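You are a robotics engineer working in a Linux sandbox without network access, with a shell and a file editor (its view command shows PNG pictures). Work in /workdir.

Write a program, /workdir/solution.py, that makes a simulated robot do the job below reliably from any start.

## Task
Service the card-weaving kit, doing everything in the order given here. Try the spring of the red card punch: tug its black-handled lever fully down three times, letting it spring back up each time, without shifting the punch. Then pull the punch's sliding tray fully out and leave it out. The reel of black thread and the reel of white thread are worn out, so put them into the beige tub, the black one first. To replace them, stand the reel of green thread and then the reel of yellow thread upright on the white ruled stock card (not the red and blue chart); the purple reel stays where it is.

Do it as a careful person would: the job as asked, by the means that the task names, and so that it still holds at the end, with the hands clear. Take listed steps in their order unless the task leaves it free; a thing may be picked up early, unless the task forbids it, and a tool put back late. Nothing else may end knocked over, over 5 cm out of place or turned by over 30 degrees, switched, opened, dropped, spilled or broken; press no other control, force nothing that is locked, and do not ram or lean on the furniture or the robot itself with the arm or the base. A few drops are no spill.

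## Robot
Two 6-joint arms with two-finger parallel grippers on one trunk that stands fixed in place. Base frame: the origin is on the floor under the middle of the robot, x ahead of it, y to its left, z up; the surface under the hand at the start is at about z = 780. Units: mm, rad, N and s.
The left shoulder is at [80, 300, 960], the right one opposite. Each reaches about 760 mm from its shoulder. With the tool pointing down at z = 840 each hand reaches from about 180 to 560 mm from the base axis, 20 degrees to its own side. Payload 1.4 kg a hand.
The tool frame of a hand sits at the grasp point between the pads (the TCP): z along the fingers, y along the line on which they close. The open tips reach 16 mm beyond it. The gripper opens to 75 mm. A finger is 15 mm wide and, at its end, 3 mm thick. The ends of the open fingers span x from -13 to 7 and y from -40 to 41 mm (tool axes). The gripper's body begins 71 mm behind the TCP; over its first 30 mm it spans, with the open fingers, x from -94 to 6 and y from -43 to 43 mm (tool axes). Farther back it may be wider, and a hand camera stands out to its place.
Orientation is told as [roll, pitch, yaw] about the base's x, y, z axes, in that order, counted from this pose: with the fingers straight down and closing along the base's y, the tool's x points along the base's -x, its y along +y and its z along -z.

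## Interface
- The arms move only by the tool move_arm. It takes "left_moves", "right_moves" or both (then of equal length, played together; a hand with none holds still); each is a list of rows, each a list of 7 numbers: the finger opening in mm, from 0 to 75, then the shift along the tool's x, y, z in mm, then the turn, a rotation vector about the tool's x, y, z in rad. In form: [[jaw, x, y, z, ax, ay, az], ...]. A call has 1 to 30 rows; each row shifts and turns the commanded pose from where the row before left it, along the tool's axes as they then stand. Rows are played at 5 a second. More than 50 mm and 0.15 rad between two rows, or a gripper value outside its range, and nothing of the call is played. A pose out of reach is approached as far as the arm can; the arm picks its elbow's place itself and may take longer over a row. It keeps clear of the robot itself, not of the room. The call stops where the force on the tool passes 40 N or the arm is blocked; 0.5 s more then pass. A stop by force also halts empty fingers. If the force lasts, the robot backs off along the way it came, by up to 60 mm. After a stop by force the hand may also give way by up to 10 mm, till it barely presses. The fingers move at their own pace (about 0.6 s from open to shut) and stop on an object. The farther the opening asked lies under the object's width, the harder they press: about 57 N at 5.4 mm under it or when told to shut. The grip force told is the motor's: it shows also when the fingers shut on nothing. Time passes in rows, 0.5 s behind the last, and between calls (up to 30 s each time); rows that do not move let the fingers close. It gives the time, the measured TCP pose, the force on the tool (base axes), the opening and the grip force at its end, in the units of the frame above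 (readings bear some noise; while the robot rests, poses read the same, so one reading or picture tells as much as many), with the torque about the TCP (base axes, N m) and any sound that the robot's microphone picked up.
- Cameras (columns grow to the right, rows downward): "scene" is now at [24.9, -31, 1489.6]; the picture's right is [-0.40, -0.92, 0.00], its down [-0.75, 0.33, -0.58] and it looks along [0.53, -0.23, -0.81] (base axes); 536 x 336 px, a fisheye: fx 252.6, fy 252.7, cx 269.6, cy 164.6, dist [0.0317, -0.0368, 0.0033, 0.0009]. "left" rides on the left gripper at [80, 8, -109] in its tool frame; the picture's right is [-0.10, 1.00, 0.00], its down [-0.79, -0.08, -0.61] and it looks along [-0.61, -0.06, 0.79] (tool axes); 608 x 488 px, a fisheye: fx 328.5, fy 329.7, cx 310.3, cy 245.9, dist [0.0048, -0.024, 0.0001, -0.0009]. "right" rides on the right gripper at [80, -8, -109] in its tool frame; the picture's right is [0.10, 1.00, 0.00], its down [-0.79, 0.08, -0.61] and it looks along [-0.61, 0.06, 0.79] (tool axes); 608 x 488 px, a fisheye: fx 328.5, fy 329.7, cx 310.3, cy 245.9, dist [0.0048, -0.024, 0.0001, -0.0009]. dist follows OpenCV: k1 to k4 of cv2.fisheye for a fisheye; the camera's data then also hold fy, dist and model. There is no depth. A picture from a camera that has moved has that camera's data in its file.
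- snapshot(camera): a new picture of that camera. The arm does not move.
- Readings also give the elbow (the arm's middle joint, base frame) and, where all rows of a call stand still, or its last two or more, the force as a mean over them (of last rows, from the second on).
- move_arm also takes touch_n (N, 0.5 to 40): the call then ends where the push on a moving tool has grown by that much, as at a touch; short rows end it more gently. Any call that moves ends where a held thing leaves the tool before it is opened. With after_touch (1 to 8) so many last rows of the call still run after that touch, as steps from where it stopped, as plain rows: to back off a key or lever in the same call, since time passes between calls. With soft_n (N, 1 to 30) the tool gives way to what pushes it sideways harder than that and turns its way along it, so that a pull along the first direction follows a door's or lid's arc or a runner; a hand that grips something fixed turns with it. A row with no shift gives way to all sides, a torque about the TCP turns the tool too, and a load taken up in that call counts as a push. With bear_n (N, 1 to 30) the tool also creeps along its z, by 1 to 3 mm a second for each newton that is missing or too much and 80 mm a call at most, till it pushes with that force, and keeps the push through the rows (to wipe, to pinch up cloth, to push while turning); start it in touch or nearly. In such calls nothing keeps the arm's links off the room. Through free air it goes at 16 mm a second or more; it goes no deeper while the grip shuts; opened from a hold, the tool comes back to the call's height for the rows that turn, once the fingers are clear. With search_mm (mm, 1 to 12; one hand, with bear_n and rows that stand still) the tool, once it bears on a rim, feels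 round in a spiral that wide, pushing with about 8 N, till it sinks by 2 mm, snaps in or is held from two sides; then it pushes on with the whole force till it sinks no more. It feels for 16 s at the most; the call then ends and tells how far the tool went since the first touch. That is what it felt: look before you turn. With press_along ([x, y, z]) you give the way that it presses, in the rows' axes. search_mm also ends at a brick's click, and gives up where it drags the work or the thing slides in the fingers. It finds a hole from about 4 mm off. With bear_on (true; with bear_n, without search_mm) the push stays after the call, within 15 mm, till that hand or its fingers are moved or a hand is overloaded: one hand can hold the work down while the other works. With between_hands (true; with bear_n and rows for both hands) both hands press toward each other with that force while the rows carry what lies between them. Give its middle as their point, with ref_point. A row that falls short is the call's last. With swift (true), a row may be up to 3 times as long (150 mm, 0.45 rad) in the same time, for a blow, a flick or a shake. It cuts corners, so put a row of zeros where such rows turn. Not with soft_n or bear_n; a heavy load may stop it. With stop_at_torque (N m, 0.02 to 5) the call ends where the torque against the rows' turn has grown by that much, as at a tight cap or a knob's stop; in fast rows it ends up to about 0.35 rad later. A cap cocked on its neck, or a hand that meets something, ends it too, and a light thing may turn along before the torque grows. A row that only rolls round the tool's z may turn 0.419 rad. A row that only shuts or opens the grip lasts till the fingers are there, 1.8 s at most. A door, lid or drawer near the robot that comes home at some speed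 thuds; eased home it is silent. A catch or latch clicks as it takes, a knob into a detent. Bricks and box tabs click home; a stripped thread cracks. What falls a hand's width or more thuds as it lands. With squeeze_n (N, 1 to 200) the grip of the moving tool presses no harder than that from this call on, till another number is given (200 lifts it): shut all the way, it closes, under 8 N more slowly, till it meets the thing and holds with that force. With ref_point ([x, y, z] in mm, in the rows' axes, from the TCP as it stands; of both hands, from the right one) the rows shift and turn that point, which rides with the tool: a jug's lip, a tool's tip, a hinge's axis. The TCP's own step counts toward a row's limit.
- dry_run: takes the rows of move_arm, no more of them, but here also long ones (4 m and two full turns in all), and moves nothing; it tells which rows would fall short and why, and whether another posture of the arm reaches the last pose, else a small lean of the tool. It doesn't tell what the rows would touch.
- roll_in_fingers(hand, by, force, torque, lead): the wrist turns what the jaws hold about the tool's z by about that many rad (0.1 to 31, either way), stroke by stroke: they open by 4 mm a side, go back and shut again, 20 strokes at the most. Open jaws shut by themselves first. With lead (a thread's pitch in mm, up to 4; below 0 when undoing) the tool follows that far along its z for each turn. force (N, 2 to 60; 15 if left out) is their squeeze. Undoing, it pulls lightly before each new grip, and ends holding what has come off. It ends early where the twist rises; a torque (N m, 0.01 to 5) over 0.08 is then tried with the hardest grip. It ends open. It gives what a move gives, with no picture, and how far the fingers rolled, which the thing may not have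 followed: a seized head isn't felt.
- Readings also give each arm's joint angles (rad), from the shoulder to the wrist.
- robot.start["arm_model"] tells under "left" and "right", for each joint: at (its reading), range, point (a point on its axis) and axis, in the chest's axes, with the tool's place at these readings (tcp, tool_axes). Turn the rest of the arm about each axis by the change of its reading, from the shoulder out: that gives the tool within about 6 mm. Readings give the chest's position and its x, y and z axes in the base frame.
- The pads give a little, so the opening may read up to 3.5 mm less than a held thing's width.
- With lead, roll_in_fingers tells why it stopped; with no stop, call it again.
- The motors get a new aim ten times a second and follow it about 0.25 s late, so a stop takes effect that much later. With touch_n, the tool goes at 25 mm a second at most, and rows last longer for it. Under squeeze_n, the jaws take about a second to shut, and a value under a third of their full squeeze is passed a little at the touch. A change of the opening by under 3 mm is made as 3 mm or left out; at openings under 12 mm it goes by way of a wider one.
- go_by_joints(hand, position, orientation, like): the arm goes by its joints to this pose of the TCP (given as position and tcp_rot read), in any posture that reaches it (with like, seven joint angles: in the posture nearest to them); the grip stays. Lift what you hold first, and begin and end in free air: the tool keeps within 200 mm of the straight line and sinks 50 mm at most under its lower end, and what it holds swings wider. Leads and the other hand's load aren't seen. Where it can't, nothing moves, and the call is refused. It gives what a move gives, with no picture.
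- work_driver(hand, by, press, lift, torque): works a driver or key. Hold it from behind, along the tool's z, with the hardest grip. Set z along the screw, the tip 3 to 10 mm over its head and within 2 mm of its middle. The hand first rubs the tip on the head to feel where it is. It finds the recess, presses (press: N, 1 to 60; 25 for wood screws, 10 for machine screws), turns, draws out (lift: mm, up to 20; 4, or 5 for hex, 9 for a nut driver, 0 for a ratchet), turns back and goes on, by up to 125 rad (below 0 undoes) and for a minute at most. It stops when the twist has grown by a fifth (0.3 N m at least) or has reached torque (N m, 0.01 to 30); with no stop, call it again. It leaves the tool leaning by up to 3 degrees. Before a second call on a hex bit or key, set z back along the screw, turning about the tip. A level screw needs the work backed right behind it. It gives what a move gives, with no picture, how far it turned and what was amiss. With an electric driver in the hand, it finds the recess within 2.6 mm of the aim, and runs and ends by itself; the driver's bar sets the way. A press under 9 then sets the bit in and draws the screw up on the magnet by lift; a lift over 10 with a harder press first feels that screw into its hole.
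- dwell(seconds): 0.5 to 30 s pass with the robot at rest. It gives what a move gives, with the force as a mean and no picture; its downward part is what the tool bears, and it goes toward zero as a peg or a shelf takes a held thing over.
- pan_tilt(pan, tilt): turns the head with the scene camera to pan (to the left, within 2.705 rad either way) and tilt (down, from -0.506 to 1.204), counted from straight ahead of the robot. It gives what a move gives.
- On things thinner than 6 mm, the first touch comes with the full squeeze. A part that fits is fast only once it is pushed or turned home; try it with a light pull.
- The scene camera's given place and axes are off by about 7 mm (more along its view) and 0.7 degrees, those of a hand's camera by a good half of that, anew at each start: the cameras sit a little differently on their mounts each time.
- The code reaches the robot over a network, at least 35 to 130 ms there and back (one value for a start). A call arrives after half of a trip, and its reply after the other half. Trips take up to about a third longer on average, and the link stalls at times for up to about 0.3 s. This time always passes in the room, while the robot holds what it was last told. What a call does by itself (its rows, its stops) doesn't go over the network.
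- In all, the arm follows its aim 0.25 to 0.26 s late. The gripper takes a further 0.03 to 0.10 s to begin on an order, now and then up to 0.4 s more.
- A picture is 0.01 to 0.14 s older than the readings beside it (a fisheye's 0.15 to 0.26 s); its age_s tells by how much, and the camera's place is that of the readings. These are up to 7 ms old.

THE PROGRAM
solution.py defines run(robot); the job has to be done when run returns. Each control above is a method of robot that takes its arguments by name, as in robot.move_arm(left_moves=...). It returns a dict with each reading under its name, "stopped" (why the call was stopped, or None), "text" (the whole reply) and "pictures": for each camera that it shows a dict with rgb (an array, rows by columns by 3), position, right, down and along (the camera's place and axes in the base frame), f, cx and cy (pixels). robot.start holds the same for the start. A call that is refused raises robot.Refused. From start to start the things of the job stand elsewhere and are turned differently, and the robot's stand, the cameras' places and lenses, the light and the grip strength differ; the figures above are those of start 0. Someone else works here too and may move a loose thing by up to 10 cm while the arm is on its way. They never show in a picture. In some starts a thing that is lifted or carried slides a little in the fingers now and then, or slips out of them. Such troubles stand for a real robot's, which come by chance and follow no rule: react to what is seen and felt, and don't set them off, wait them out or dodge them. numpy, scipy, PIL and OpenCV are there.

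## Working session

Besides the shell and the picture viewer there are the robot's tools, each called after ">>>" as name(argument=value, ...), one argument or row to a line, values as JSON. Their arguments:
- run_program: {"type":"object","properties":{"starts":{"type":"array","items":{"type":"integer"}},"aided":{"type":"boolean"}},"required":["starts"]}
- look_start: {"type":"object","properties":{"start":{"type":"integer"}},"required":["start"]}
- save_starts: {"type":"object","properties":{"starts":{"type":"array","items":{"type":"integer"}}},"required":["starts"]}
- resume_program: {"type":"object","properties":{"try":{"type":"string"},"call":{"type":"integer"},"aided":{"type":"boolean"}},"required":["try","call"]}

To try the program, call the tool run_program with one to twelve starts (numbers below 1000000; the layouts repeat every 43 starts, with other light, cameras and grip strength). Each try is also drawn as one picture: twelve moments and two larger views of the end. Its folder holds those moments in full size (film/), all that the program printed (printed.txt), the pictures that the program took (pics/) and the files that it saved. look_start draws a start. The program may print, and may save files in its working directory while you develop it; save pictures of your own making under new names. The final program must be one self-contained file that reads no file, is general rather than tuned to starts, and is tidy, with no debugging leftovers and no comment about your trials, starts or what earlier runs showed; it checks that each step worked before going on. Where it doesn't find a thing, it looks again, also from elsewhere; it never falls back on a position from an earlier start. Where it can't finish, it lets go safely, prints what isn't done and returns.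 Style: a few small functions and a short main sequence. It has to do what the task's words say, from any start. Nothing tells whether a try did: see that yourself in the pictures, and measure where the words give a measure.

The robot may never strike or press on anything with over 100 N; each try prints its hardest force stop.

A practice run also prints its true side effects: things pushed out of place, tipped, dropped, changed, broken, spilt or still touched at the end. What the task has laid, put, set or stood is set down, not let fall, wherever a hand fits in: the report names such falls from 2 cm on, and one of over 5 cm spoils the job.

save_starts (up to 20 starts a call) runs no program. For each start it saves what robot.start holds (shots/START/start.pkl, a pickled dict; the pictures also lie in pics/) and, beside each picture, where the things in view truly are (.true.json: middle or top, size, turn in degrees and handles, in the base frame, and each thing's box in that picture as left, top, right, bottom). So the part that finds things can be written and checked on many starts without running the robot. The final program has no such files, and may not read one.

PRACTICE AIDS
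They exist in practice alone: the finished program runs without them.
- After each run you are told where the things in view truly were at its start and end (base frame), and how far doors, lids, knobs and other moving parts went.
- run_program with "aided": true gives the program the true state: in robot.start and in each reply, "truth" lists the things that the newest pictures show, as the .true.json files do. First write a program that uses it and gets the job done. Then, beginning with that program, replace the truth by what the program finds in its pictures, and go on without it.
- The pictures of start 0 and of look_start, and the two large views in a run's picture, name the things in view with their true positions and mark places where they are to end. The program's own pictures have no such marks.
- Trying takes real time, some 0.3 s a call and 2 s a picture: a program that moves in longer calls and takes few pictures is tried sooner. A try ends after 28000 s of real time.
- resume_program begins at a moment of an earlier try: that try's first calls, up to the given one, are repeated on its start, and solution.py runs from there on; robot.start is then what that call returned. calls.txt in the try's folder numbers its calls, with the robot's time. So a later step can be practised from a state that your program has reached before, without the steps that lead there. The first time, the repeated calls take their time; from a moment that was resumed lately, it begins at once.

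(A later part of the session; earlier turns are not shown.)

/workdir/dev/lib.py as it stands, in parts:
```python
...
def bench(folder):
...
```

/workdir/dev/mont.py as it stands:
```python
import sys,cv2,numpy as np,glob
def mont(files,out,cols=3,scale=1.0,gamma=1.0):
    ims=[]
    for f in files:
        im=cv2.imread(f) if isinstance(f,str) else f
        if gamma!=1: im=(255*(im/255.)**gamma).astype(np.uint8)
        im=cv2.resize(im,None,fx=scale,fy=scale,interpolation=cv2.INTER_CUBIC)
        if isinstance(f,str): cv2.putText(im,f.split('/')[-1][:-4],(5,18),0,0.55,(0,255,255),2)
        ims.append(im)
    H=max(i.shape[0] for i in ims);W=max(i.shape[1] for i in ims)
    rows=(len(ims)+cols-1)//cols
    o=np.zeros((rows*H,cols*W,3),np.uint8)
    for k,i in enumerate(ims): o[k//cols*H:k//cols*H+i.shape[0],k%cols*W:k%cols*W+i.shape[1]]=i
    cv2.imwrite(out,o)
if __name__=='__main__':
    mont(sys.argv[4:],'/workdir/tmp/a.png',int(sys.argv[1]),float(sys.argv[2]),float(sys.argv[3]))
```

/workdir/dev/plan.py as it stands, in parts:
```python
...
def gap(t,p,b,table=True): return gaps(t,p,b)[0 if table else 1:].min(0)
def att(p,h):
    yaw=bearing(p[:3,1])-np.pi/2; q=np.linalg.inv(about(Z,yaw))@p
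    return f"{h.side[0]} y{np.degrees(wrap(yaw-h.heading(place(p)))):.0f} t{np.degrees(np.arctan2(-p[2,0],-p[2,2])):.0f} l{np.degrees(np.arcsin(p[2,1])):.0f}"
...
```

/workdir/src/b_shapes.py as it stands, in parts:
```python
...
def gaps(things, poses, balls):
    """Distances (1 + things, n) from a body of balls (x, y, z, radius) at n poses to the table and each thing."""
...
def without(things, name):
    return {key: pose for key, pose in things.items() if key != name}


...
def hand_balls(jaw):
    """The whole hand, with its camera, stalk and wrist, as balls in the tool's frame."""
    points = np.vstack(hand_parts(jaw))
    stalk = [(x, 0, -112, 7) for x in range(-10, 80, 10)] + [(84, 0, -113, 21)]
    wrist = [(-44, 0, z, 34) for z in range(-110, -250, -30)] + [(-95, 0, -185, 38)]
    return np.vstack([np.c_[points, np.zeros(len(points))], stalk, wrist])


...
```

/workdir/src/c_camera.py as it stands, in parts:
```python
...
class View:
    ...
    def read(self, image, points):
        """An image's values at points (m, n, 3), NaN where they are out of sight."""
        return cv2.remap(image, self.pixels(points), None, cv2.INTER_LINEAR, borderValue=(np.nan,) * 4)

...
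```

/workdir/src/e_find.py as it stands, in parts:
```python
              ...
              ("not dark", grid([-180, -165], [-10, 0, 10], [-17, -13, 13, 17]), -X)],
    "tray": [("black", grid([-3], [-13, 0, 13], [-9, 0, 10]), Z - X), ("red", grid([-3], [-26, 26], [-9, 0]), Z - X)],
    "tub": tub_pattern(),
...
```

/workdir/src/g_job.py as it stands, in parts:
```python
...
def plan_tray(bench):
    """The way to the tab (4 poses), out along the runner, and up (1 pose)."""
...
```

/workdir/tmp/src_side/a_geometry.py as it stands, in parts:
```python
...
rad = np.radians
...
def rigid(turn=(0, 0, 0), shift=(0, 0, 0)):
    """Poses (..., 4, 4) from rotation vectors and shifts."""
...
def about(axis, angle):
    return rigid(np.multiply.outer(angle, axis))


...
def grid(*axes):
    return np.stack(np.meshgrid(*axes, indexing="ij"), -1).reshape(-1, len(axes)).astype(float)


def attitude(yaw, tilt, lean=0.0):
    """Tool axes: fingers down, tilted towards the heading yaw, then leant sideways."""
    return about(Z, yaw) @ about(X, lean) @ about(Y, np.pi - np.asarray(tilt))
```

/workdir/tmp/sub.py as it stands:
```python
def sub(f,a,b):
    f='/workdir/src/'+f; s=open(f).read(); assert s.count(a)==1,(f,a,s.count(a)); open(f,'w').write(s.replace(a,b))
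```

```bash
cd /workdir; cat src/g_job.py; cat dev/spy.py; cat dev/build.sh; cat tmp/lever.py; cat dev/lev.sh dev/last.sh
```

```text
# ---------------------------------------------------------------- the punch

STROKE = rad(3)  # by which the lever is turned at a time
LEVER_JAW, TRAY_JAW = 66, 52


def plan_lever(bench):
    """The way to the handle (3 poses) and down its arc.

    One finger goes over the handle and one under it, like a wrench, since the wrist is too soft for a sideways pull.
    """
    roll, swing, slope = rad(grid([-90, 90], np.arange(-40, 41, 5), np.arange(0, 17, 2))).T
    share = np.linspace(0, 1, 4)
    holds = attitude(swing[:, None], np.pi / 2 + np.outer(slope, 1 - share)) @ about(Z, roll[:, None])
    arcs = bench.things["lever"] @ about(Y, -LEVER_TRAVEL * share) @ rigid(shift=-HANDLE * X) @ holds @ rigid(shift=3 * X)
    paths = np.concatenate([arcs[:, :1] @ rigid(shift=np.outer([-84, -56, -28], Z)), arcs], 1)
    costs = 5 * np.abs(swing) + 15 * slope
    _, hand, index = bench.choose(bench.hands, paths, costs, LEVER_JAW, without(bench.things, "lever"))
    return hand, paths[index], LEVER_JAW


def lever_angle(bench, hand):
    """How far down the lever is, going by the hand that holds it."""
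    x, _, z = place(np.linalg.inv(bench.things["lever"]) @ hand.tool())
    return np.arctan2(-z, -x)


def pull_down(bench, hand, count):
    """Turn the gripped lever till more force takes it no farther, then yield to its spring."""
    rest, force, thrust, way = bench.things["lever"], 2.5, 3.0, []
    while len(way) < 18 and hand.width() > 12:
        way.append(hand.q)
        angle = lever_angle(bench, hand)
        if angle > LEVER_TRAVEL - rad(1.5):
            bench.tugs = count
        lever = rest @ about(Y, -angle)
        inward, _, up = lever[:3, :3].T
        lacking = hand.haul(rest @ about(Y, -STROKE) @ np.linalg.inv(rest) @ hand.tool(), thrust * inward - force * up, -up,
                            place(np.linalg.inv(hand.tool()) @ lever @ rigid(shift=-385 * X)))
        if bench.tugs == count and lever_angle(bench, hand) < angle + STROKE / 3:
            break
        force = min(force + 0.65 + np.clip(lacking, -1, 0.6), 11)
        thrust = np.clip(thrust + 0.5 * hand.told("wrist_force") @ inward, -5, 12)  # so as not to drag the punch
    hand.glide(way[min(4, len(way) - 1):][::-1], 10)


def tug_lever(bench, count):
    """Grip the handle, pull it fully down and let it spring back."""
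    if bench.tugs >= count:
        return
    hand, path = bench.approach("lever", lambda: plan_lever(bench))
    try:
        if not hand.follow(path[1:4], 3) or not 14 < hand.grip(0, 70) < 28:
            raise Failed("the lever's handle was missed")
        pull_down(bench, hand, count)
    finally:
        hand.grip(OPEN)
        hand.steer(path[0])
    if bench.tugs < count:
        raise Failed("the lever did not go fully down")


def see_lever_up(bench):
    """The look before each tug shows that the lever is up; this is the look after the last."""
    bench.approach("lever", lambda: plan_lever(bench))


def plan_tray(bench):
    """The way to the tab (4 poses), out along the runner, and up (1 pose)."""
    tab, left = bench.things["tray"], TRAY_TRAVEL - bench.pulled
    first, last, hurry, height = grid(rad(np.arange(25, 60, 3)), rad(np.arange(10, 50, 5)), [1, 1.5], [0, 4]).T
    share = np.linspace(0, 1, 7)
    tilts = first[:, None] + (last - first)[:, None] * np.minimum(hurry[:, None] * share, 1)
    pulls = (tab @ rigid(shift=np.outer(height, Z))[:, None] @ rigid(shift=np.outer(-left * share, X))
             @ attitude(0, tilts) @ rigid(shift=(2, 0, -6)))
    paths = np.concatenate([way_in(pulls[:, 0], 42, 0.6)[:, :-1], pulls, way_in(pulls[:, -1], 45, 0)[:, :1]], 1)
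    costs = 6 * np.abs(first - last) + 2 * np.abs(first - 0.7) + hurry + height / 4
    _, hand, index = bench.choose(bench.hands, paths, costs, TRAY_JAW, without(bench.things, "tray"), room=15)
    return hand, paths[index], TRAY_JAW


def pull_tray(bench):
    """Pinch the tray's tab, draw it to its stop and see that it stays there."""
    bench.inspect("punch")
    hand, path = bench.approach("tray", lambda: plan_tray(bench))
    if not hand.follow(path[1:4], 2) or not 26 < hand.grip(0, 15) < 40:
        raise Failed("the tray's tab was missed")
    out = -bench.things["punch"][:3, 0]
    force, end = 2.5, rigid(shift=4 * out) @ path[-2]
    for pose in [*path[4:-1], *[end] * 6]:
        before = place(hand.tool())
        force = min(force + np.clip(hand.haul(pose, force * out, out), pose is end, 1.5), 10)
        if (before - place(end)) @ out > -9 and (place(hand.tool()) - before) @ out < 0.7:
            break
    hand.haul(hand.tool(), 0 * out, out)
    hand.grip(TRAY_JAW)
    hand.steer(path[-1])
    slides = bench.things["punch"] @ rigid(shift=TAB - np.outer(np.arange(0, TRAY_TRAVEL + 6), X))
    tab = best("tray", [bench.look(hand)], slides)[0]
    bench.pulled = (place(tab) - place(slides[0])) @ out
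    bench.note("punch", bench.things["punch"])
    if bench.pulled < TRAY_TRAVEL - 6:
        raise Failed("the tray is not fully out")


# ---------------------------------------------------------------- the reels

PICK_JAW, RELEASE_JAW = 46, {"tub": 36, "card": 46}


def standing_error(bench, hand, axes):
    """The least lean at which a hand can set a reel on the card, for each of its axes in the tool's frame."""
    yaw, tilt = grid(YAWS, rad(np.arange(-45, 51, 5))).T
    poses = rigid(shift=place(bench.things["card"]) + 50 * Z) @ attitude(yaw, tilt)
    ups = poses[hand.solve(poses)[1], 2, :3]
    return np.arccos(np.abs(axes @ ups.T).max(1, initial=0).clip(0, 1))


def plan_pick(bench, name, goal):
    """The way to a reel, for a hand and in a hold that can take it to its goal."""
    reel = bench.things[name]
    axis = reel[:3, 2] * np.copysign(1, reel[2, 2])
    yaw, tilt, lean = grid(YAWS, rad(np.arange(0 if upright(reel) else -45, 56, 5)), rad(np.arange(-24, 25, 8))).T
    turns = attitude(yaw, tilt, lean)
    askew = np.abs(np.arcsin(turns[:, :3, 1] @ axis))
    fair = askew < (0.43 if upright(reel) else 0.15)
    turns, costs = turns[fair], (4 * np.abs(tilt - 0.25) + 6 * np.abs(lean) + 25 * askew)[fair]
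    which, along, slant = grid(np.arange(len(turns)), [4, 9, 13] if upright(reel) else [-7, 0, 7], [0, 0.4]).T
    which = which.astype(int)
    goals = rigid(shift=place(reel) + np.outer(along, axis)) @ turns[which] @ rigid(shift=(2, 0, -9))
    costs = costs[which] + np.abs(along - 9 * upright(reel) * (goal == "tub")) / 3 + 2 * slant
    paths, loads, options = way_in(goals, 52, slant), np.linalg.inv(goals) @ reel, []
    things = {**without(bench.things, name), "gripped": reel}
    for hand in bench.hands:
        if goal == "card":
            extra = 400 * standing_error(bench, hand, axis @ turns[:, :3, :3])[which] ** 2
        else:
            extra = max(0, length((place(bench.things["tub"]) - hand.points[0])[:2]) - 600)
        with contextlib.suppress(Failed):
            options.append(bench.choose([hand], paths, costs + extra, PICK_JAW, things, loads=loads))
    if not options:
        raise Failed(f"no way to grip the {name} reel")
    _, hand, index = min(options, key=lambda option: option[0])
    return hand, paths[index], PICK_JAW


def on_card(bench, hand):
    """Tool axes that hold the reel upright and spots that leave room for a second, each with their costs."""
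    up = -hand.load[:3, 2] * np.copysign(1, hand.load[2, 2])
    yaw, off = grid(YAWS, rad(np.arange(-20, 21, 5))).T
    spots = grid([-38, -30, -15, 0, 15, 30, 38], [-12, 0, 12], [0])
    return (attitude(yaw, np.arctan2(-up[0], -up[2]) + off, np.arcsin(up[1])), 400 * off ** 2,
            carry(bench.things["card"], spots), np.abs(np.abs(spots[:, 0]) - 30) / 5 + np.abs(spots[:, 1]) / 4)


def in_tub(bench, hand):
    """Tool axes, and spots as low in the tub as the hand may get and to one side, each with their costs."""
    middle = place(bench.things["tub"])
    yaw, tilt, lean = rad(grid(np.arange(-45, 46, 15), np.arange(10, 56, 5), [-16, -8, 0, 8, 16])).T
    spots = np.vstack([ring(radius, z, count) for radius, count in ((27, 16), (14, 6)) for z in range(2, 35, 4)])
    spots = spots[spots[:, 0] > -15]
    return (attitude(hand.heading(middle) + yaw, tilt, lean), 4 * np.abs(tilt - 0.25) + 4 * np.abs(lean),
            carry(rigid(hand.heading(middle) * Z, middle), spots), (spots[:, 2] / 5) ** 2 - np.minimum(np.abs(spots[:, 1]), 19))


def plan_put(bench, hand, goal):
    """The way to set the held reel down on the card or in the tub."""
    turns, turn_costs, spots, spot_costs = (on_card if goal == "card" else in_tub)(bench, hand)
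    spots[:, 2] += bench.floor(spots) - TABLE
    feet = place(turns @ hand.load)
    feet[:, 2] = carry(turns @ hand.load, REEL_BALLS[:, :3])[..., 2].min(1)
    goals = (rigid(shift=spots[:, None] - feet) @ turns).reshape(-1, 4, 4)
    paths = way_in(goals, 52, 0.2) if goal == "card" else way_in(goals, 115, 0.15, 0.1, 7)
    things = {"binned" if name in bench.binned else name: pose for name, pose in bench.things.items()}
    _, _, index = bench.choose([hand], paths, np.add.outer(spot_costs, turn_costs).ravel(), RELEASE_JAW[goal], things,
                               room=10, loads=np.broadcast_to(hand.load, goals.shape))
    return hand, paths[index], hand.jaw


def pick(bench, name, goal):
    """Grip a reel and lift it. Returns the hand."""
    hand, path = bench.approach(name, lambda: plan_pick(bench, name, goal))
    if not hand.follow(path[1:], 1.6) or not 20 < hand.grip(0, 20) < 36:
        raise Failed(f"the {name} reel was missed")
    hand.held, hand.load, hand.way_back = name, np.linalg.inv(hand.tool()) @ bench.things.pop(name), path
    hand.load[1, 3] = 0  # the fingers have centred it
    for pose in path[-2::-1]:
        hand.steer(pose)
    bench.look(hand)
    hand.check_load()
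    return hand


def let_go(bench, hand, jaw):
    bench.things[hand.held], hand.held, hand.load = hand.tool() @ hand.load, None, None
    hand.grip(jaw)


def set_down(bench, hand, path, jaw, feel):
    """Bring the held reel down a path, feel for the ground if asked, let go and back off."""
    hand.follow(path[1:], 2)
    for _ in range(4 * feel):
        if hand.borne() < TOUCH - 1:
            hand.steer(rigid(shift=-3 * Z) @ hand.tool())
    hand.check_load()
    if hand.tool()[2, 3] > path[-1, 2, 3] + 10:
        bench.things["snag"] = rigid(shift=place(hand.tool() @ hand.load) - 2 * REEL_HALF * Z)
        raise Failed(f"the {hand.held} reel met something on its way down")
    let_go(bench, hand, jaw)
    for pose in path[-2::-1]:
        if pose[2, 3] > hand.tool()[2, 3] + 5:
            hand.steer(pose)
    hand.grip(OPEN)


def put(bench, hand, goal):
    name = hand.held
    try:
        hand, path = bench.approach(goal, lambda: plan_put(bench, hand, goal))
    finally:
        bench.things.pop("snag", None)
    set_down(bench, hand, path, RELEASE_JAW[goal], feel=goal == "card")
    if goal == "tub":
        bench.binned.add(name)


def arrived(bench, name, goal):
    """Look whether a reel is in the tub, or stands wholly on the card."""
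    bench.inspect(goal)
    if not (name in bench.binned and bench.within("tub", place(bench.things[name]))):
        bench.binned.discard(name)
        bench.inspect(name)
    reel = bench.things[name]
    if goal == "tub":
        return bench.within("tub", place(reel))
    x, y, _ = np.abs(place(np.linalg.inv(bench.things["card"]) @ reel))
    return upright(reel) and x < 63.5 - REEL_RADIUS and y < 38 - REEL_RADIUS


def move_reel(bench, name, goal):
    """Take a reel to its goal, unless it is there, and see that it has arrived."""
    hand = bench.working
    if not (hand and hand.held):
        if arrived(bench, name, goal):
            return
        hand = pick(bench, name, goal)
    put(bench, hand, goal)
    if not arrived(bench, name, goal):
        raise Failed(f"the {name} reel is not where it was put")


# ---------------------------------------------------------------- the job

def recover(bench):
    """After a mishap, free the working hand; a reel that it still holds stays in it."""
    hand = bench.working
    if hand is None:
        return
    hand.reading = bench.robot.dwell(seconds=1.5)
    hand.settle()
    if hand.held and hand.width() < 18:
        name = hand.held
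        let_go(bench, hand, PICK_JAW)
        below = place(bench.things[name])
        bench.things[name] = rigid(shift=[*below[:2], bench.floor(below) + REEL_HALF])
    elif not hand.held:
        hand.grip(max(hand.jaw, hand.width() + 16))
    bench.withdraw(hand)


def retry(bench, step, *arguments):
    for left in range(5)[::-1]:
        try:
            return step(bench, *arguments)
        except (Failed, bench.robot.Refused) as trouble:
            print(trouble)
            with contextlib.suppress(Failed, bench.robot.Refused):
                recover(bench)
            if not left:
                raise


def clear_hands(bench):
    """Take a reel that is still held back to where it came from, and draw the hand away."""
    hand = bench.working
    if hand and hand.held:
        bench.travel(hand, hand.way_back[0], 25)
        set_down(bench, hand, hand.way_back, PICK_JAW, feel=True)
    if hand:
        bench.park(hand)


STEPS = [
    ("the first tug at the lever", tug_lever, 1),
    ("the second tug", tug_lever, 2),
    ("the third tug", tug_lever, 3),
    ("seeing the lever spring back", see_lever_up),
    ("pulling the tray out", pull_tray),
    ("the black reel into the tub", move_reel, "black", "tub"),
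    ("the white reel into the tub", move_reel, "white", "tub"),
    ("the green reel onto the card", move_reel, "green", "card"),
    ("the yellow reel onto the card", move_reel, "yellow", "card"),
    ("seeing that the green reel still stands there", move_reel, "green", "card"),
]


def run(robot):
    bench, left = Bench(robot), list(STEPS)
    try:
        bench.explore()
        while left:
            retry(bench, *left[0][1:])
            left.pop(0)
    except (Failed, robot.Refused) as trouble:
        print(f"Stopped: {trouble}. Not done: {', '.join(step[0] for step in left)}.")
    with contextlib.suppress(Failed, robot.Refused):
        retry(bench, clear_hands)


# ---- development logging
import sys, time, pickle, traceback
np.set_printoptions(precision=1, suppress=True, linewidth=200)
_log = open('log.txt', 'w'); _S = dict(n=0, bench=None, pics=0, clock=0)
def L(*a): print(*a, file=_log, flush=True)
def _att(p, h):
    yaw = bearing(p[:3, 1]) - np.pi / 2; q = np.linalg.inv(about(Z, yaw)) @ p
    return f"{place(p)} y{np.degrees(wrap(yaw - h.heading(place(p)))):.0f} t{np.degrees(np.arctan2(-p[2,0], -p[2,2])):.0f} l{np.degrees(np.arcsin(p[2,1])):.0f}"
def _where():
    f = sys._getframe(2); names = []
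    while f:
        n = f.f_code.co_name
        if n == 'run': break
        if n not in ('play', 'glide', 'call', 'retry', '<lambda>', 'wrapper'): names.append(n)
        f = f.f_back
    return '>'.join(names[::-1])
def _truth(r, h, q):
    out = ''
    for t in r.get('truth', ()):
        old = _S.setdefault('seen', {}).setdefault(t['name'], t['centre'])
        if t['name'] in ('waste tub', 'bead dish', 'card punch', 'pasteboard stock card') and length(np.subtract(old, t['centre'])) > 1.5:
            out += f" MOVED {t['name']} {np.subtract(t['centre'], old)}"; _S['seen'][t['name']] = t['centre']
    reels = [t for t in r.get('truth', ()) if t['name'] == 'thread spool']
    if h.held and reels:
        est = h.tool(q) @ h.load; t = min(reels, key=lambda t: length(t['centre'] - place(est) + _S.get('gauge', 0)))
        if _S.get('heldname') != (h.held, id(h.load)): _S['heldname'] = (h.held, id(h.load)); _S['gauge'] = (place(est) - t['centre']) * (1, 1, 0)
        out += f" in hand {(t['centre'] + _S['gauge'] - place(est)) @ h.tool(q)[:3, :3]} tilt {t.get('tilt')}/{np.degrees(np.arccos(min(1, abs(est[2, 2])))):.0f} foot {t['foot_top_z'][0]:.0f}"
    return out
class _Spy:
    def __init__(s, robot): s._r = robot; s.start = robot.start; s.Refused = robot.Refused
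    def __getattr__(s, name):
        def call(**k):
            r = getattr(s._r, name)(**k); _S['n'] += 1
            b = _S['bench']
            if name == 'snapshot':
                _S['pics'] += 1; L(f"#{_S['n']} picture {_S['pics']} {k['camera']} {_where()}")
                if 'truth' in r: _S.setdefault('truths', {})[_S['n']] = r['truth']
            elif name == 'move_arm' and b:
                side = 'left' if 'left_moves' in k else 'right'; h = _S['hands'][side]; _S['clock'] = r['clock']
                q = np.array(r[side + '_joint angles'])[JOINTS] + h.slack
                L(f"#{_S['n']} {r['clock']:.0f}s {_where()} {side[0]} n{len(k[side + '_moves'])} {_att(h.tool(q), h)} F{np.array(r[side + '_wrist_force'])} w{r[side + '_gripper_width']} g{r[side + '_grip_force']}"
                  + (f" STOP {r['stopped']}" if r['stopped'] else '') + ''.join(' |' + l for l in r['text'].split('\n') if 'sound' in l.lower() or 'heard' in l.lower()) + _truth(r, h, q))
                if 'truth' in r: _S.setdefault('truths', {})[_S['n']] = r['truth']
            return r
        return call
def _patch(owner, name, after):
    old = getattr(owner, name) if isinstance(owner, type) else owner[name]
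    def wrapper(*a, **k):
        t = time.process_time(); r = old(*a, **k); after(r, time.process_time() - t, *a, **k); return r
    setattr(owner, name, wrapper) if isinstance(owner, type) else owner.__setitem__(name, wrapper)
def _init(r, t, b, robot): _S['bench'] = b; _S['hands'] = {h.side: h for h in b.hands}
_patch(Bench, '__init__', _init)
def _fit(r, t, name, views, poses, *a):
    b = _S['bench']; old = b.things.get(name)
    L(f"   fit {name} v{len(views)} n{len(poses)} {place(r[0])} yaw{np.degrees(bearing(r[0][:3,0])):.0f} up{r[0][2,2]:.2f} s{r[1]:.2f}" + (f" moved {place(r[0]) - place(old)}" if old is not None else '') + f" {t:.1f}s")
_patch(globals(), 'fit', _fit)
for _n in ('plan_lever', 'plan_tray', 'plan_pick', 'plan_put'):
    _patch(globals(), _n, lambda r, t, *a, _n=_n, **k: L(f"   {_n} {[x for x in a if isinstance(x, str)]} {r[0].side} {_att(r[1][0], r[0])} .. {_att(r[1][3], r[0])} .. {_att(r[1][-1], r[0])} {t:.1f}s"))
def _look(r, t, b, hand):
    r.log = dict(n=_S['n'], things=dict(b.things), tool=hand.tool(), load=hand.load, held=hand.held, pose=r.pose.copy())
    L(f"   view {len(b.views) - 1} ties {sum(x[0] is r for x in b.ties)} {t:.1f}s")
_patch(Bench, 'look', _look)
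_patch(Bench, 'update', lambda r, t, b, name, *a, **k: L(f"   update {name} {r}") if name in ('lever', 'tray') else 0)
def _play(r, t, h, path, **k):
    _S.setdefault('plays', []).append(dict(n=_S['n'], side=h.side, aim=h.aim.copy(), q=h.q - h.slack, F=h.told('wrist_force'), T=h.told('torque'), where=_where()))
    L(f"      lag {1000 * (h.aim - h.q + h.slack)} T{h.told('torque') * 10}") if _S.get('verbose') and 'survey' not in _where() else 0
_patch(Hand, 'play', _play); _S['verbose'] = 0
def _dump(name):
    b = _S['bench']; index = {id(v): i for i, v in enumerate(b.views)}
    views = [{**{k: x for k, x in v.__dict__.items() if k not in ('hand', 'tones', 'matches')}, 'side': v.hand.side} for v in b.views]
    for v in views: v['rgb'] = cv2.imencode('.png', v['rgb'])[1]; v['free'] = cv2.imencode('.png', v['free'])[1]
    hands = {s: {k: x for k, x in h.__dict__.items() if k not in ('robot', 'reading')} for s, h in _S['hands'].items()}
    rest = {k: x for k, x in b.__dict__.items() if k not in ('robot', 'views', 'ties', 'hands', 'working')}
    pickle.dump(dict(start=_S['start'], views=views, things=b.things, plays=_S.get('plays'), truths=_S.get('truths'), n=_S['n'], rest=rest, hands=hands,
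                     sides=[h.side for h in b.hands], working=b.working and b.working.side,
                     ties=[(index[id(a)], index[id(c)], r, s) for a, c, r, s in b.ties]), open(name, 'wb'))
def _restore(robot, file):
    d = pickle.load(open(file, 'rb')); now = robot.start; robot.start = _S['start'] = d['start']; b = Bench(robot); H = _S['hands']
    for s, h in H.items(): h.__dict__.update(d['hands'][s]); h.reading = now
    b.__dict__.update(d['rest']); b.hands = [H[s] for s in d['sides']]; b.working = H.get(d['working']); _S['n'] = d['n']
    for x in d['views']:
        v = View.__new__(View); v.__dict__.update(x); v.hand = H[x['side']]
        v.rgb = cv2.imdecode(x['rgb'], 1); v.free = cv2.imdecode(x['free'], 0); v.find_tones(300); b.views.append(v)
    b.ties = [(b.views[a], b.views[c], r, s) for a, c, r, s in d['ties']]
    return b
def _mark(r, t, *a, **k):
    if _S.get('marks'): _dump(f"state{_S['n']}.pkl"); L(f"== state {_S['n']}")
_patch(Bench, 'explore', _mark); _patch(globals(), 'retry', _mark)
_run = run
def run(robot):
    t = time.process_time(); _S['start'] = robot.start
    try:
        _run(_Spy(robot))
    except Exception:
        print(traceback.format_exc()[-400:]); L(traceback.format_exc())
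    print(f"calls {_S['n']} pictures {_S['pics']} cpu {time.process_time() - t:.0f}")
    _dump('bench.pkl')
#!/bin/sh
cd /workdir; cat src/*.py > solution.py; [ "$1" = clean ] || cat dev/spy.py $1 >> solution.py; python3 -c "import ast;ast.parse(open('/workdir/solution.py').read())"
_S['marks']=1
def ang(h): return [x['now'] for x in h.reading.get('truth',()) if 'lever' in x['name'] or 'tray' in x['name']]
def _h(r,t,h,p,f,d,*a):
    s,u=between(h.nominal(h.q),h.nominal(h.aim))
    L(f"      HAUL f{f@d:.1f} lack{r:.1f} lag{length(s):.0f} est{np.degrees(lever_angle(_S['bench'],h)):.1f} {ang(h)} w{h.width()}")
_patch(Hand,'haul',_h)
_patch(globals(),'best',lambda r,t,name,v,p: L(f"   best {name} {r[1]:.2f} {place(np.linalg.inv(p[len(p)//2])@r[0])}") if name in ('lever','tray') and len(p)>1 else 0)
#!/bin/sh
# lever and tray summary of runs
for f in "$@"; do echo "$f"; python3 - "$f" <<'P'
import sys,re
t=open(sys.argv[1]+'/log.txt').read().split('\n'); hs=[]
for l in t:
    if 'HAUL' in l: hs.append(l.split('HAUL ')[1]); continue
    if hs and 'haul' not in l: print('  ',len(hs),'|',hs[0],'|',' | '.join(hs[-3:] if 'w3' in hs[-1] else hs[-2:])); hs=[]
    if 'best' in l or 'plan_lever' in l or 'plan_tray' in l: print(re.sub(r'\[[ \d.-]*\] (?=y)','',l)[:110])
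    if 'STOP' in l or 'MOVED' in l: print(re.sub(r'\[.*?w\d','',l,1)[:200])
P
done
#!/bin/sh
# compact log of the newest run, continuation lines joined
cat $(ls -d /workdir/runs/${1:-*} | tail -1)/log.txt | grep -v "File\|\^" | sed 's/_run>//; s/tug_lever>//; s/ T\[.*//' | awk '/^      /{sub(/^ +/," "); printf "%s",$0; next}{printf "\n%s",$0}' | tr -s ' ' | cut -c1-230
```

```bash
cd /workdir; cat dev/plan.py dev/lib.py tmp/sub.py; ls runs | tail -8; ls runs/037_start24
```

```text
exec(open('/workdir/dev/lib.py').read())
def layout(n):
    D=Data(); D.truth=[]
    src=[json.load(open(f))['things'] for f in glob.glob(f'/workdir/shots/{n}/pics/*.true.json')]
    for f in glob.glob(f'/workdir/runs/00[78]_start{n}/data.pkl'): src.append(pickle.load(open(f,'rb'))['truth'])
    for ts in src:
        for t in ts:
            if not any(u['name']==t['name'] and length(np.subtract(u['centre'],t['centre']))<5 for u in D.truth): D.truth.append(t)
    by=lambda n:[t for t in D.truth if t['name']==n]; T={}
    t=by('card punch lever')[0]; yaw=np.arctan2(t['axis'][0],-t['axis'][1])
    T['punch']=rigid(shift=[*t['pivot'][:2],TABLE])@about(Z,yaw)@rigid(shift=-120*X)
    for nm,k in (('waste tub','tub'),('pasteboard stock card','card')):
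        if by(nm): t=by(nm)[0]; T[k]=rigid(Z*rad(t['yaw'] if k=='card' else 0),[*t['centre'][:2],TABLE])
    T['dish']=T['punch']@rigid(shift=[-40,-230,0]); D.T=T; D.reels=[np.array([*t['centre'][:2],np.mean(t['foot_top_z'])]) for t in by('thread spool')]
    b=Bench(FakeRobot(pickle.load(open(f'/workdir/shots/{n}/start.pkl','rb'))))
    b.things=truth_things(D,'none')
    return b
def gap(t,p,b,table=True): return gaps(t,p,b)[0 if table else 1:].min(0)
def att(p,h):
    yaw=bearing(p[:3,1])-np.pi/2; q=np.linalg.inv(about(Z,yaw))@p
    return f"{h.side[0]} y{np.degrees(wrap(yaw-h.heading(place(p)))):.0f} t{np.degrees(np.arctan2(-p[2,0],-p[2,2])):.0f} l{np.degrees(np.arcsin(p[2,1])):.0f}"
if __name__=='__main__':
  for n in map(int,sys.argv[1:]):
    b=layout(n); out=f'{n}: '; t0=time.time()
    try:
        h,p,j=plan_lever(b); out+=f"lever {att(p[3],h)}>{att(p[-2],h)[-7:-3]} c{gap(without(b.things,'lever'),p,hand_balls(j)).min():.0f} | "
        h,p,j=plan_tray(b); out+=f"tray {att(p[3],h)}>{att(p[-2],h)[-7:-3]} c{gap(without(b.things,'tray'),p,hand_balls(j)).min():.0f} | "
        b.pulled=120; b.note('punch',b.things['punch'])
        for name,goal in (('black','tub'),('white','tub'),('green','card'),('yellow','card')):
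            if name not in b.things or goal not in b.things: out+=f'{name} ? | '; continue
            h,p,j=plan_pick(b,name,goal); out+=f"{name} {att(p[-1],h)} c{gap(without(b.things,name),p,hand_balls(j)).min():.0f} "
            h.load=np.linalg.inv(p[-1])@b.things.pop(name)
            h,p,j=plan_put(b,h,goal); r=p[-1]@h.load; j=RELEASE_JAW[goal]; out+=f"> {att(p[-1],h)} c{gap(b.things,p,hand_balls(j)).min():.0f}/{gap(b.things,p@h.load,REEL_BALLS,False).min():.0f} a{np.degrees(np.arccos(min(1,abs(r[2,2])))):.0f} s{(about(Z,-h.heading(place(b.things[goal])))[:2,:2]@place(r-b.things[goal])[:2]).round()} h{carry(r,REEL_BALLS[:,:3])[:,2].min()-b.floor(place(r)):.0f} | "
            b.things[name]=r; h.load=None; b.binned|={name} if goal=='tub' else set()
    except Failed as e: out+=f'FAILED {e}'
    print(out,f'{time.time()-t0:.0f}s',flush=True)
import sys, pickle, glob, time, json, os
sys.path.insert(0,'/workdir/dev')
from mont import mont
def source(*names):
    return ''.join(open(f).read() for f in sorted(glob.glob('/workdir/src/*.py')) if not names or os.path.basename(f)[0] in names)
exec(source()); from scipy.optimize import least_squares
np.set_printoptions(precision=2, suppress=True, linewidth=170)
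class FakeRobot:
    def __init__(s,start): s.start=start
class Data: pass
def load(folder):
    d=pickle.load(open(folder+'/data.pkl','rb')); D=Data(); D.raw=d
    D.robot=FakeRobot(d['start'])
    D.hands={s:Hand(D.robot,s) for s in ('right','left')}
    for s,h in D.hands.items(): h.errors=d['hands'][s]['errors']; h.tips=d['hands'][s]['tips']
    def mk(x):
        v=View.__new__(View); v.__dict__.update(x)
        if x['side']!='scene': v.hand=D.hands[x['side']]
        return v
    D.views=[mk(x) for x in d['views']]; D.scene=[mk(x) for x in d['scene']]
    D.ties=[(D.views[a],D.views[b],r,s) for a,b,r,s in d['ties']]
    D.truth=list(d['truth'])
    n=int(folder.split('start')[-1])
    for f in glob.glob(f'/workdir/shots/{n}/pics/*.true.json'):
        for t in json.load(open(f))['things']:
            if not any(u['name']==t['name'] and length(np.subtract(u['centre'],t['centre']))<5 for u in D.truth): D.truth.append(t)
    T={}
    by=lambda n:[t for t in D.truth if t['name']==n]
    t=by('card punch lever')[0]
    yaw=np.arctan2(t['axis'][0],-t['axis'][1])
    T['punch']=rigid(shift=[*t['pivot'][:2],TABLE])@about(Z,yaw)@rigid(shift=-120*X)
    for n,k in (('waste tub','tub'),('bead dish','dish'),('pasteboard stock card','card')):
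        if by(n): t=by(n)[0]; T[k]=rigid(Z*rad(t['yaw'] if k=='card' else 0),[*t['centre'][:2],TABLE])
    T.setdefault('dish',T['punch']@rigid(shift=[-40,-230,0]))
    D.T=T; D.reels=[np.array([*t['centre'][:2],np.mean(t['foot_top_z'])]) for t in by('thread spool')]
    return D
def dots(v,pts,im,col,s=1):
    for u in v.pixels(np.asarray(pts,float)):
        if abs(u).max()<2000: cv2.circle(im,tuple(np.round((u+.5)*s*16-8).astype(int)),10,col,-1,cv2.LINE_AA,4)
def truth_things(D,f):
    G=pickle.load(open(f+'/gauge.pkl','rb')) if os.path.exists(f+'/gauge.pkl') else np.eye(4)
    T={k:G@p for k,p in D.T.items()}; R=carry(G,np.array(D.reels)); loc=carry(np.linalg.inv(T['punch']),R)
    rest=sorted([i for i in range(len(R)) if loc[i,2]<23 and length(loc[i,:2]-[-150,-530])>5],key=lambda i:-loc[i,1])
    for i,c in enumerate(R):
        name=('black' if loc[i,1]>-230 else 'white') if loc[i,2]>23 else 'purple' if i not in rest else ['green','yellow'][rest.index(i)]
        T[name]=rigid(shift=c)
    T['lever']=T['punch']@lever_frame(0); T['tray']=T['punch']@rigid(shift=TAB)
    return T
def bench(folder):
    d=pickle.load(open(folder+'/bench.pkl','rb')); b=Bench(FakeRobot(d['start'])); b.raw=d
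    H={h.side:h for h in b.hands}
    for s,h in H.items(): h.errors=d['hands'][s]['errors']; h.tips=d['hands'][s]['tips']
    for x in d['views']:
        v=View.__new__(View); v.__dict__.update(x); v.hand=H[x['side']]
        v.rgb=cv2.imdecode(x['rgb'],1); v.free=cv2.imdecode(x['free'],0); v.find_tones(300); b.views.append(v)
    b.ties=[(b.views[a],b.views[c],r,s) for a,c,r,s in d['ties']]; b.things=d['things']; b.H=H
    return b
COLS=[(0,255,0),(0,0,255),(255,255,0),(255,0,255),(0,255,255),(255,128,0)]
def draw(v,things,s=1.0,gamma=0.7,crop=None,terms=None):
    im=(255*(v.rgb[...,::-1]/255.)**gamma).astype(np.uint8); im=cv2.resize(im,None,fx=s,fy=s,interpolation=cv2.INTER_CUBIC)
    for n,p in things.items():
        for k,t in enumerate(PATTERNS.get(n,[])):
            if terms is None or k in terms: dots(v,carry(p,t[1]),im,COLS[k],s)
    if crop is not None:
        c,r=crop; u=(v.pixels(np.array([c],float))[0]*s).astype(int); r=int(r*s)
        im=cv2.copyMakeBorder(im,2*r,2*r,2*r,2*r,cv2.BORDER_CONSTANT); u=np.clip(u,-r,np.array(im.shape[1::-1])-3*r)
        im=im[u[1]+r:u[1]+3*r,u[0]+r:u[0]+3*r]
    return np.ascontiguousarray(im[::-1,::-1])
def sub(f,a,b):
    f='/workdir/src/'+f; s=open(f).read(); assert s.count(a)==1,(f,a,s.count(a)); open(f,'w').write(s.replace(a,b))
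033_start20
033_start24
033_start4
034_start24
035_start24
036_start24
037_start24
037_start4
bench.pkl
calls.txt
film
film.png
log.txt
pics
printed.txt
solution.py
state104.pkl
state128.pkl
state133.pkl
state184.pkl
state59.pkl
state81.pkl
```

```bash
cd /workdir; cat > tmp/e.py <<'E'
import sys; sys.path.insert(0,'tmp')
from sub import sub
sub('g_job.py','''    first, last, hurry, height = grid(rad(np.arange(25, 60, 3)), rad(np.arange(10, 50, 5)), [1, 1.5], [0, 4]).T
''','''    first, last, swing, roll, hurry, height = grid(rad(np.arange(25, 62, 3)), rad(np.arange(10, 50, 5)),
                                                   rad([-10, 0, 10]), rad([-15, 0, 15]), [1, 1.5], [0, 3, 6]).T
''')
sub('g_job.py','''             @ attitude(0, tilts) @ rigid(shift=(2, 0, -6)))
''','''             @ attitude(swing[:, None], tilts) @ about(Z, roll[:, None]) @ rigid(shift=(2, 0, -6)))
''')
sub('g_job.py','''2 * np.abs(first - 0.7) + hurry + height / 4
''','''2 * np.abs(first - 0.7) + 30 * np.abs(swing) + 20 * np.abs(roll) + hurry + height / 4
''')
sub('e_find.py','''"tray": [("black", grid''','''"tray": [("dark", grid''')
E
python3 tmp/e.py
cat > tmp/t.py <<'E'
exec(open('/workdir/dev/plan.py').read().split("if __name__")[0])
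b=bench('runs/037_start24')
t=time.time()
h,p,j=plan_tray(b); print(att(p[3],h),att(p[-2],h),gap(without(b.things,'tray'),p,hand_balls(j)), gaps(without(b.things,'tray'),p,hand_balls(j)).round(),time.time()-t)
print(list(b.things))
E
python3 tmp/t.py
```

```text
l y29 t54 l-12 l y36 t39 l-10 [22.51 15.91 19.03  5.89  5.96  6.11  6.33  6.63  6.63  6.63 51.63] [[60. 46. 32. 18. 21. 21. 21. 22. 22. 22. 67.]
 [61. 61. 61. 61. 61. 61. 61. 61. 61. 61. 61.]
 [23. 16. 20. 26. 33. 41. 50. 59. 61. 61. 61.]
 [61. 61. 61. 61. 61. 61. 61. 61. 61. 61. 61.]
 [37. 33. 33. 38. 23. 15. 16. 25. 32. 37. 61.]
 [61. 61. 61. 61. 61. 61. 61. 61. 61. 61. 61.]
 [42. 29. 19.  6.  6.  6.  6.  7.  7.  7. 52.]
 [61. 61. 61. 61. 61. 61. 61. 61. 61. 61. 61.]
 [61. 61. 61. 61. 61. 61. 61. 61. 61. 61. 61.]
 [61. 61. 61. 61. 61. 61. 61. 61. 61. 61. 61.]] 3.1139936447143555
['punch', 'lever', 'tray', 'card', 'dish', 'tub', 'black', 'white', 'green', 'yellow', 'purple']
```

```bash
cd /workdir; cp tmp/lever.py tmp/x.py; dev/build.sh tmp/x.py
```

```text
(no output)
```

>>> run_program(
  starts=[24,20],
  aided=true,
)

```text
start 24: the program ran to its end; ended at 596 s after 365 calls; force stops 0; side effects: none; picture: runs/038_start24/film.png
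truly, at the start (base frame, mm): card punch lever middle [767.0, 60.0, 932.0], turned to -0.0 degrees (shut 0.0, open 36.0); card punch tray middle [759.0, 60.0, 801.0], slid to 0.0 (shut 0.0, open 120.0); thread spool middle [690.0, -154.0, 805.0], turned -90.0 degrees; waste tub middle [700.0, -418.0, 828.0], turned -2.0 degrees; thread spool middle [690.0, -186.0, 805.0], turned -90.0 degrees; thread spool middle [501.0, 82.0, 801.0], turned 134.0 degrees; pasteboard stock card middle [543.0, -139.0, 780.0], turned 140.0 degrees; thread spool middle [516.0, -355.0, 801.0], turned -166.0 degrees; ink pad middle [570.0, 450.0, 788.0], turned -90.0 degrees; thread spool middle [580.0, -470.0, 801.0], turned -90.0 degrees; sponge middle [700.0, 300.0, 796.0]; bead dish middle [690.0, -170.0, 796.0], turned -90.0 degrees; rubber stamp middle [730.0, 470.0, 819.0], turned -90.0 degrees; threading chart middle [833.0, -280.0, 780.0], its own corners [[777.0, -190.0, 780.0], [771.0, -365.0, 780.0], [889.0, -370.0, 780.0], [895.0, -194.0, 780.0]], 100% lying open
truly, at the end (base frame, mm): card punch lever middle [767.0, 60.0, 932.0], turned to -0.0 degrees (shut 0.0, open 36.0); card punch tray middle [639.0, 60.0, 801.0], slid to 120.0 (shut 0.0, open 120.0); thread spool middle [728.0, -434.0, 805.0], turned 163.0 degrees; waste tub middle [700.0, -418.0, 828.0], turned -2.0 degrees; thread spool middle [527.0, -118.0, 802.0], turned 113.0 degrees; pasteboard stock card middle [543.0, -139.0, 780.0], turned 140.0 degrees; thread spool middle [566.0, -158.0, 802.0], turned -155.0 degrees; ink pad middle [570.0, 450.0, 788.0], turned -90.0 degrees; thread spool middle [580.0, -470.0, 801.0], turned -90.0 degrees
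truly, parts that move: card punch lever turns from 0 (shut) to 36 (open) degrees: -0 at the start, -0 to 29.4 on the way, -0 at the end; card punch tray slides from 0 (shut) to 120 (open) mm: 0 at the start, 0 to 120 on the way, 120 at the end; bead box lid turns from 0 (shut) to 170 (open) degrees: -0 at the start, -0 to -0 on the way, -0 at the end; card punch ram slides from 0 (shut) to 10 (open) mm: -0 at the start, -0 to 8 on the way, -0 at the end
calls 365 pictures 53 cpu 73

start 20: the program ran to its end; ended at 711 s after 442 calls; force stops 1, the hardest at 40 N; side effects: none; picture: runs/038_start20/film.png
truly, at the start (base frame, mm): card punch lever middle [767.0, 110.0, 932.0], turned to -0.0 degrees (shut 0.0, open 36.0); card punch tray middle [759.0, 110.0, 801.0], slid to 0.0 (shut 0.0, open 120.0); thread spool middle [690.0, -104.0, 805.0], turned -90.0 degrees; waste tub middle [708.0, -412.0, 828.0], turned -95.0 degrees; thread spool middle [690.0, -136.0, 805.0], turned -90.0 degrees; thread spool middle [511.0, -3.0, 801.0], turned 26.0 degrees; pasteboard stock card middle [539.0, -92.0, 780.0], turned 36.0 degrees; thread spool middle [489.0, -292.0, 801.0], turned -91.0 degrees; thread spool middle [580.0, -420.0, 801.0], turned -90.0 degrees; ink pad middle [570.0, 500.0, 788.0], turned -90.0 degrees; sponge middle [700.0, 350.0, 796.0]; bead dish middle [690.0, -120.0, 796.0], turned -90.0 degrees; rubber stamp middle [730.0, 520.0, 819.0], turned -90.0 degrees; card punch middle [730.0, 110.0, 827.0], turned -90.0 degrees
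truly, at the end (base frame, mm): card punch lever middle [767.0, 110.0, 932.0], turned to -0.0 degrees (shut 0.0, open 36.0); card punch tray middle [645.0, 110.0, 801.0], slid to 114.5 (shut 0.0, open 120.0); waste tub middle [708.0, -412.0, 828.0], turned -95.0 degrees; thread spool middle [517.0, -109.0, 802.0], turned 6.0 degrees; pasteboard stock card middle [539.0, -92.0, 780.0], turned 36.0 degrees; thread spool middle [564.0, -74.0, 802.0], turned -61.0 degrees; thread spool middle [580.0, -420.0, 801.0], turned -90.0 degrees; ink pad middle [570.0, 500.0, 788.0], turned -90.0 degrees; sponge middle [700.0, 350.0, 796.0]
truly, parts that move: card punch lever turns from 0 (shut) to 36 (open) degrees: -0 at the start, -0 to 29.4 on the way, -0 at the end; card punch tray slides from 0 (shut) to 120 (open) mm: 0 at the start, 0 to 114.8 on the way, 114.5 at the end; bead box lid turns from 0 (shut) to 170 (open) degrees: -0 at the start, -0 to -0 on the way, -0 at the end; card punch ram slides from 0 (shut) to 10 (open) mm: -0 at the start, -0 to 8 on the way, -0 at the end
the right arm stopped: stopped in row 6 (right hand): the force on the tool passed its limit at 40 N (the readings are from after the stop); the commanded pose is now the measured one
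calls 442 pictures 59 cpu 90
```

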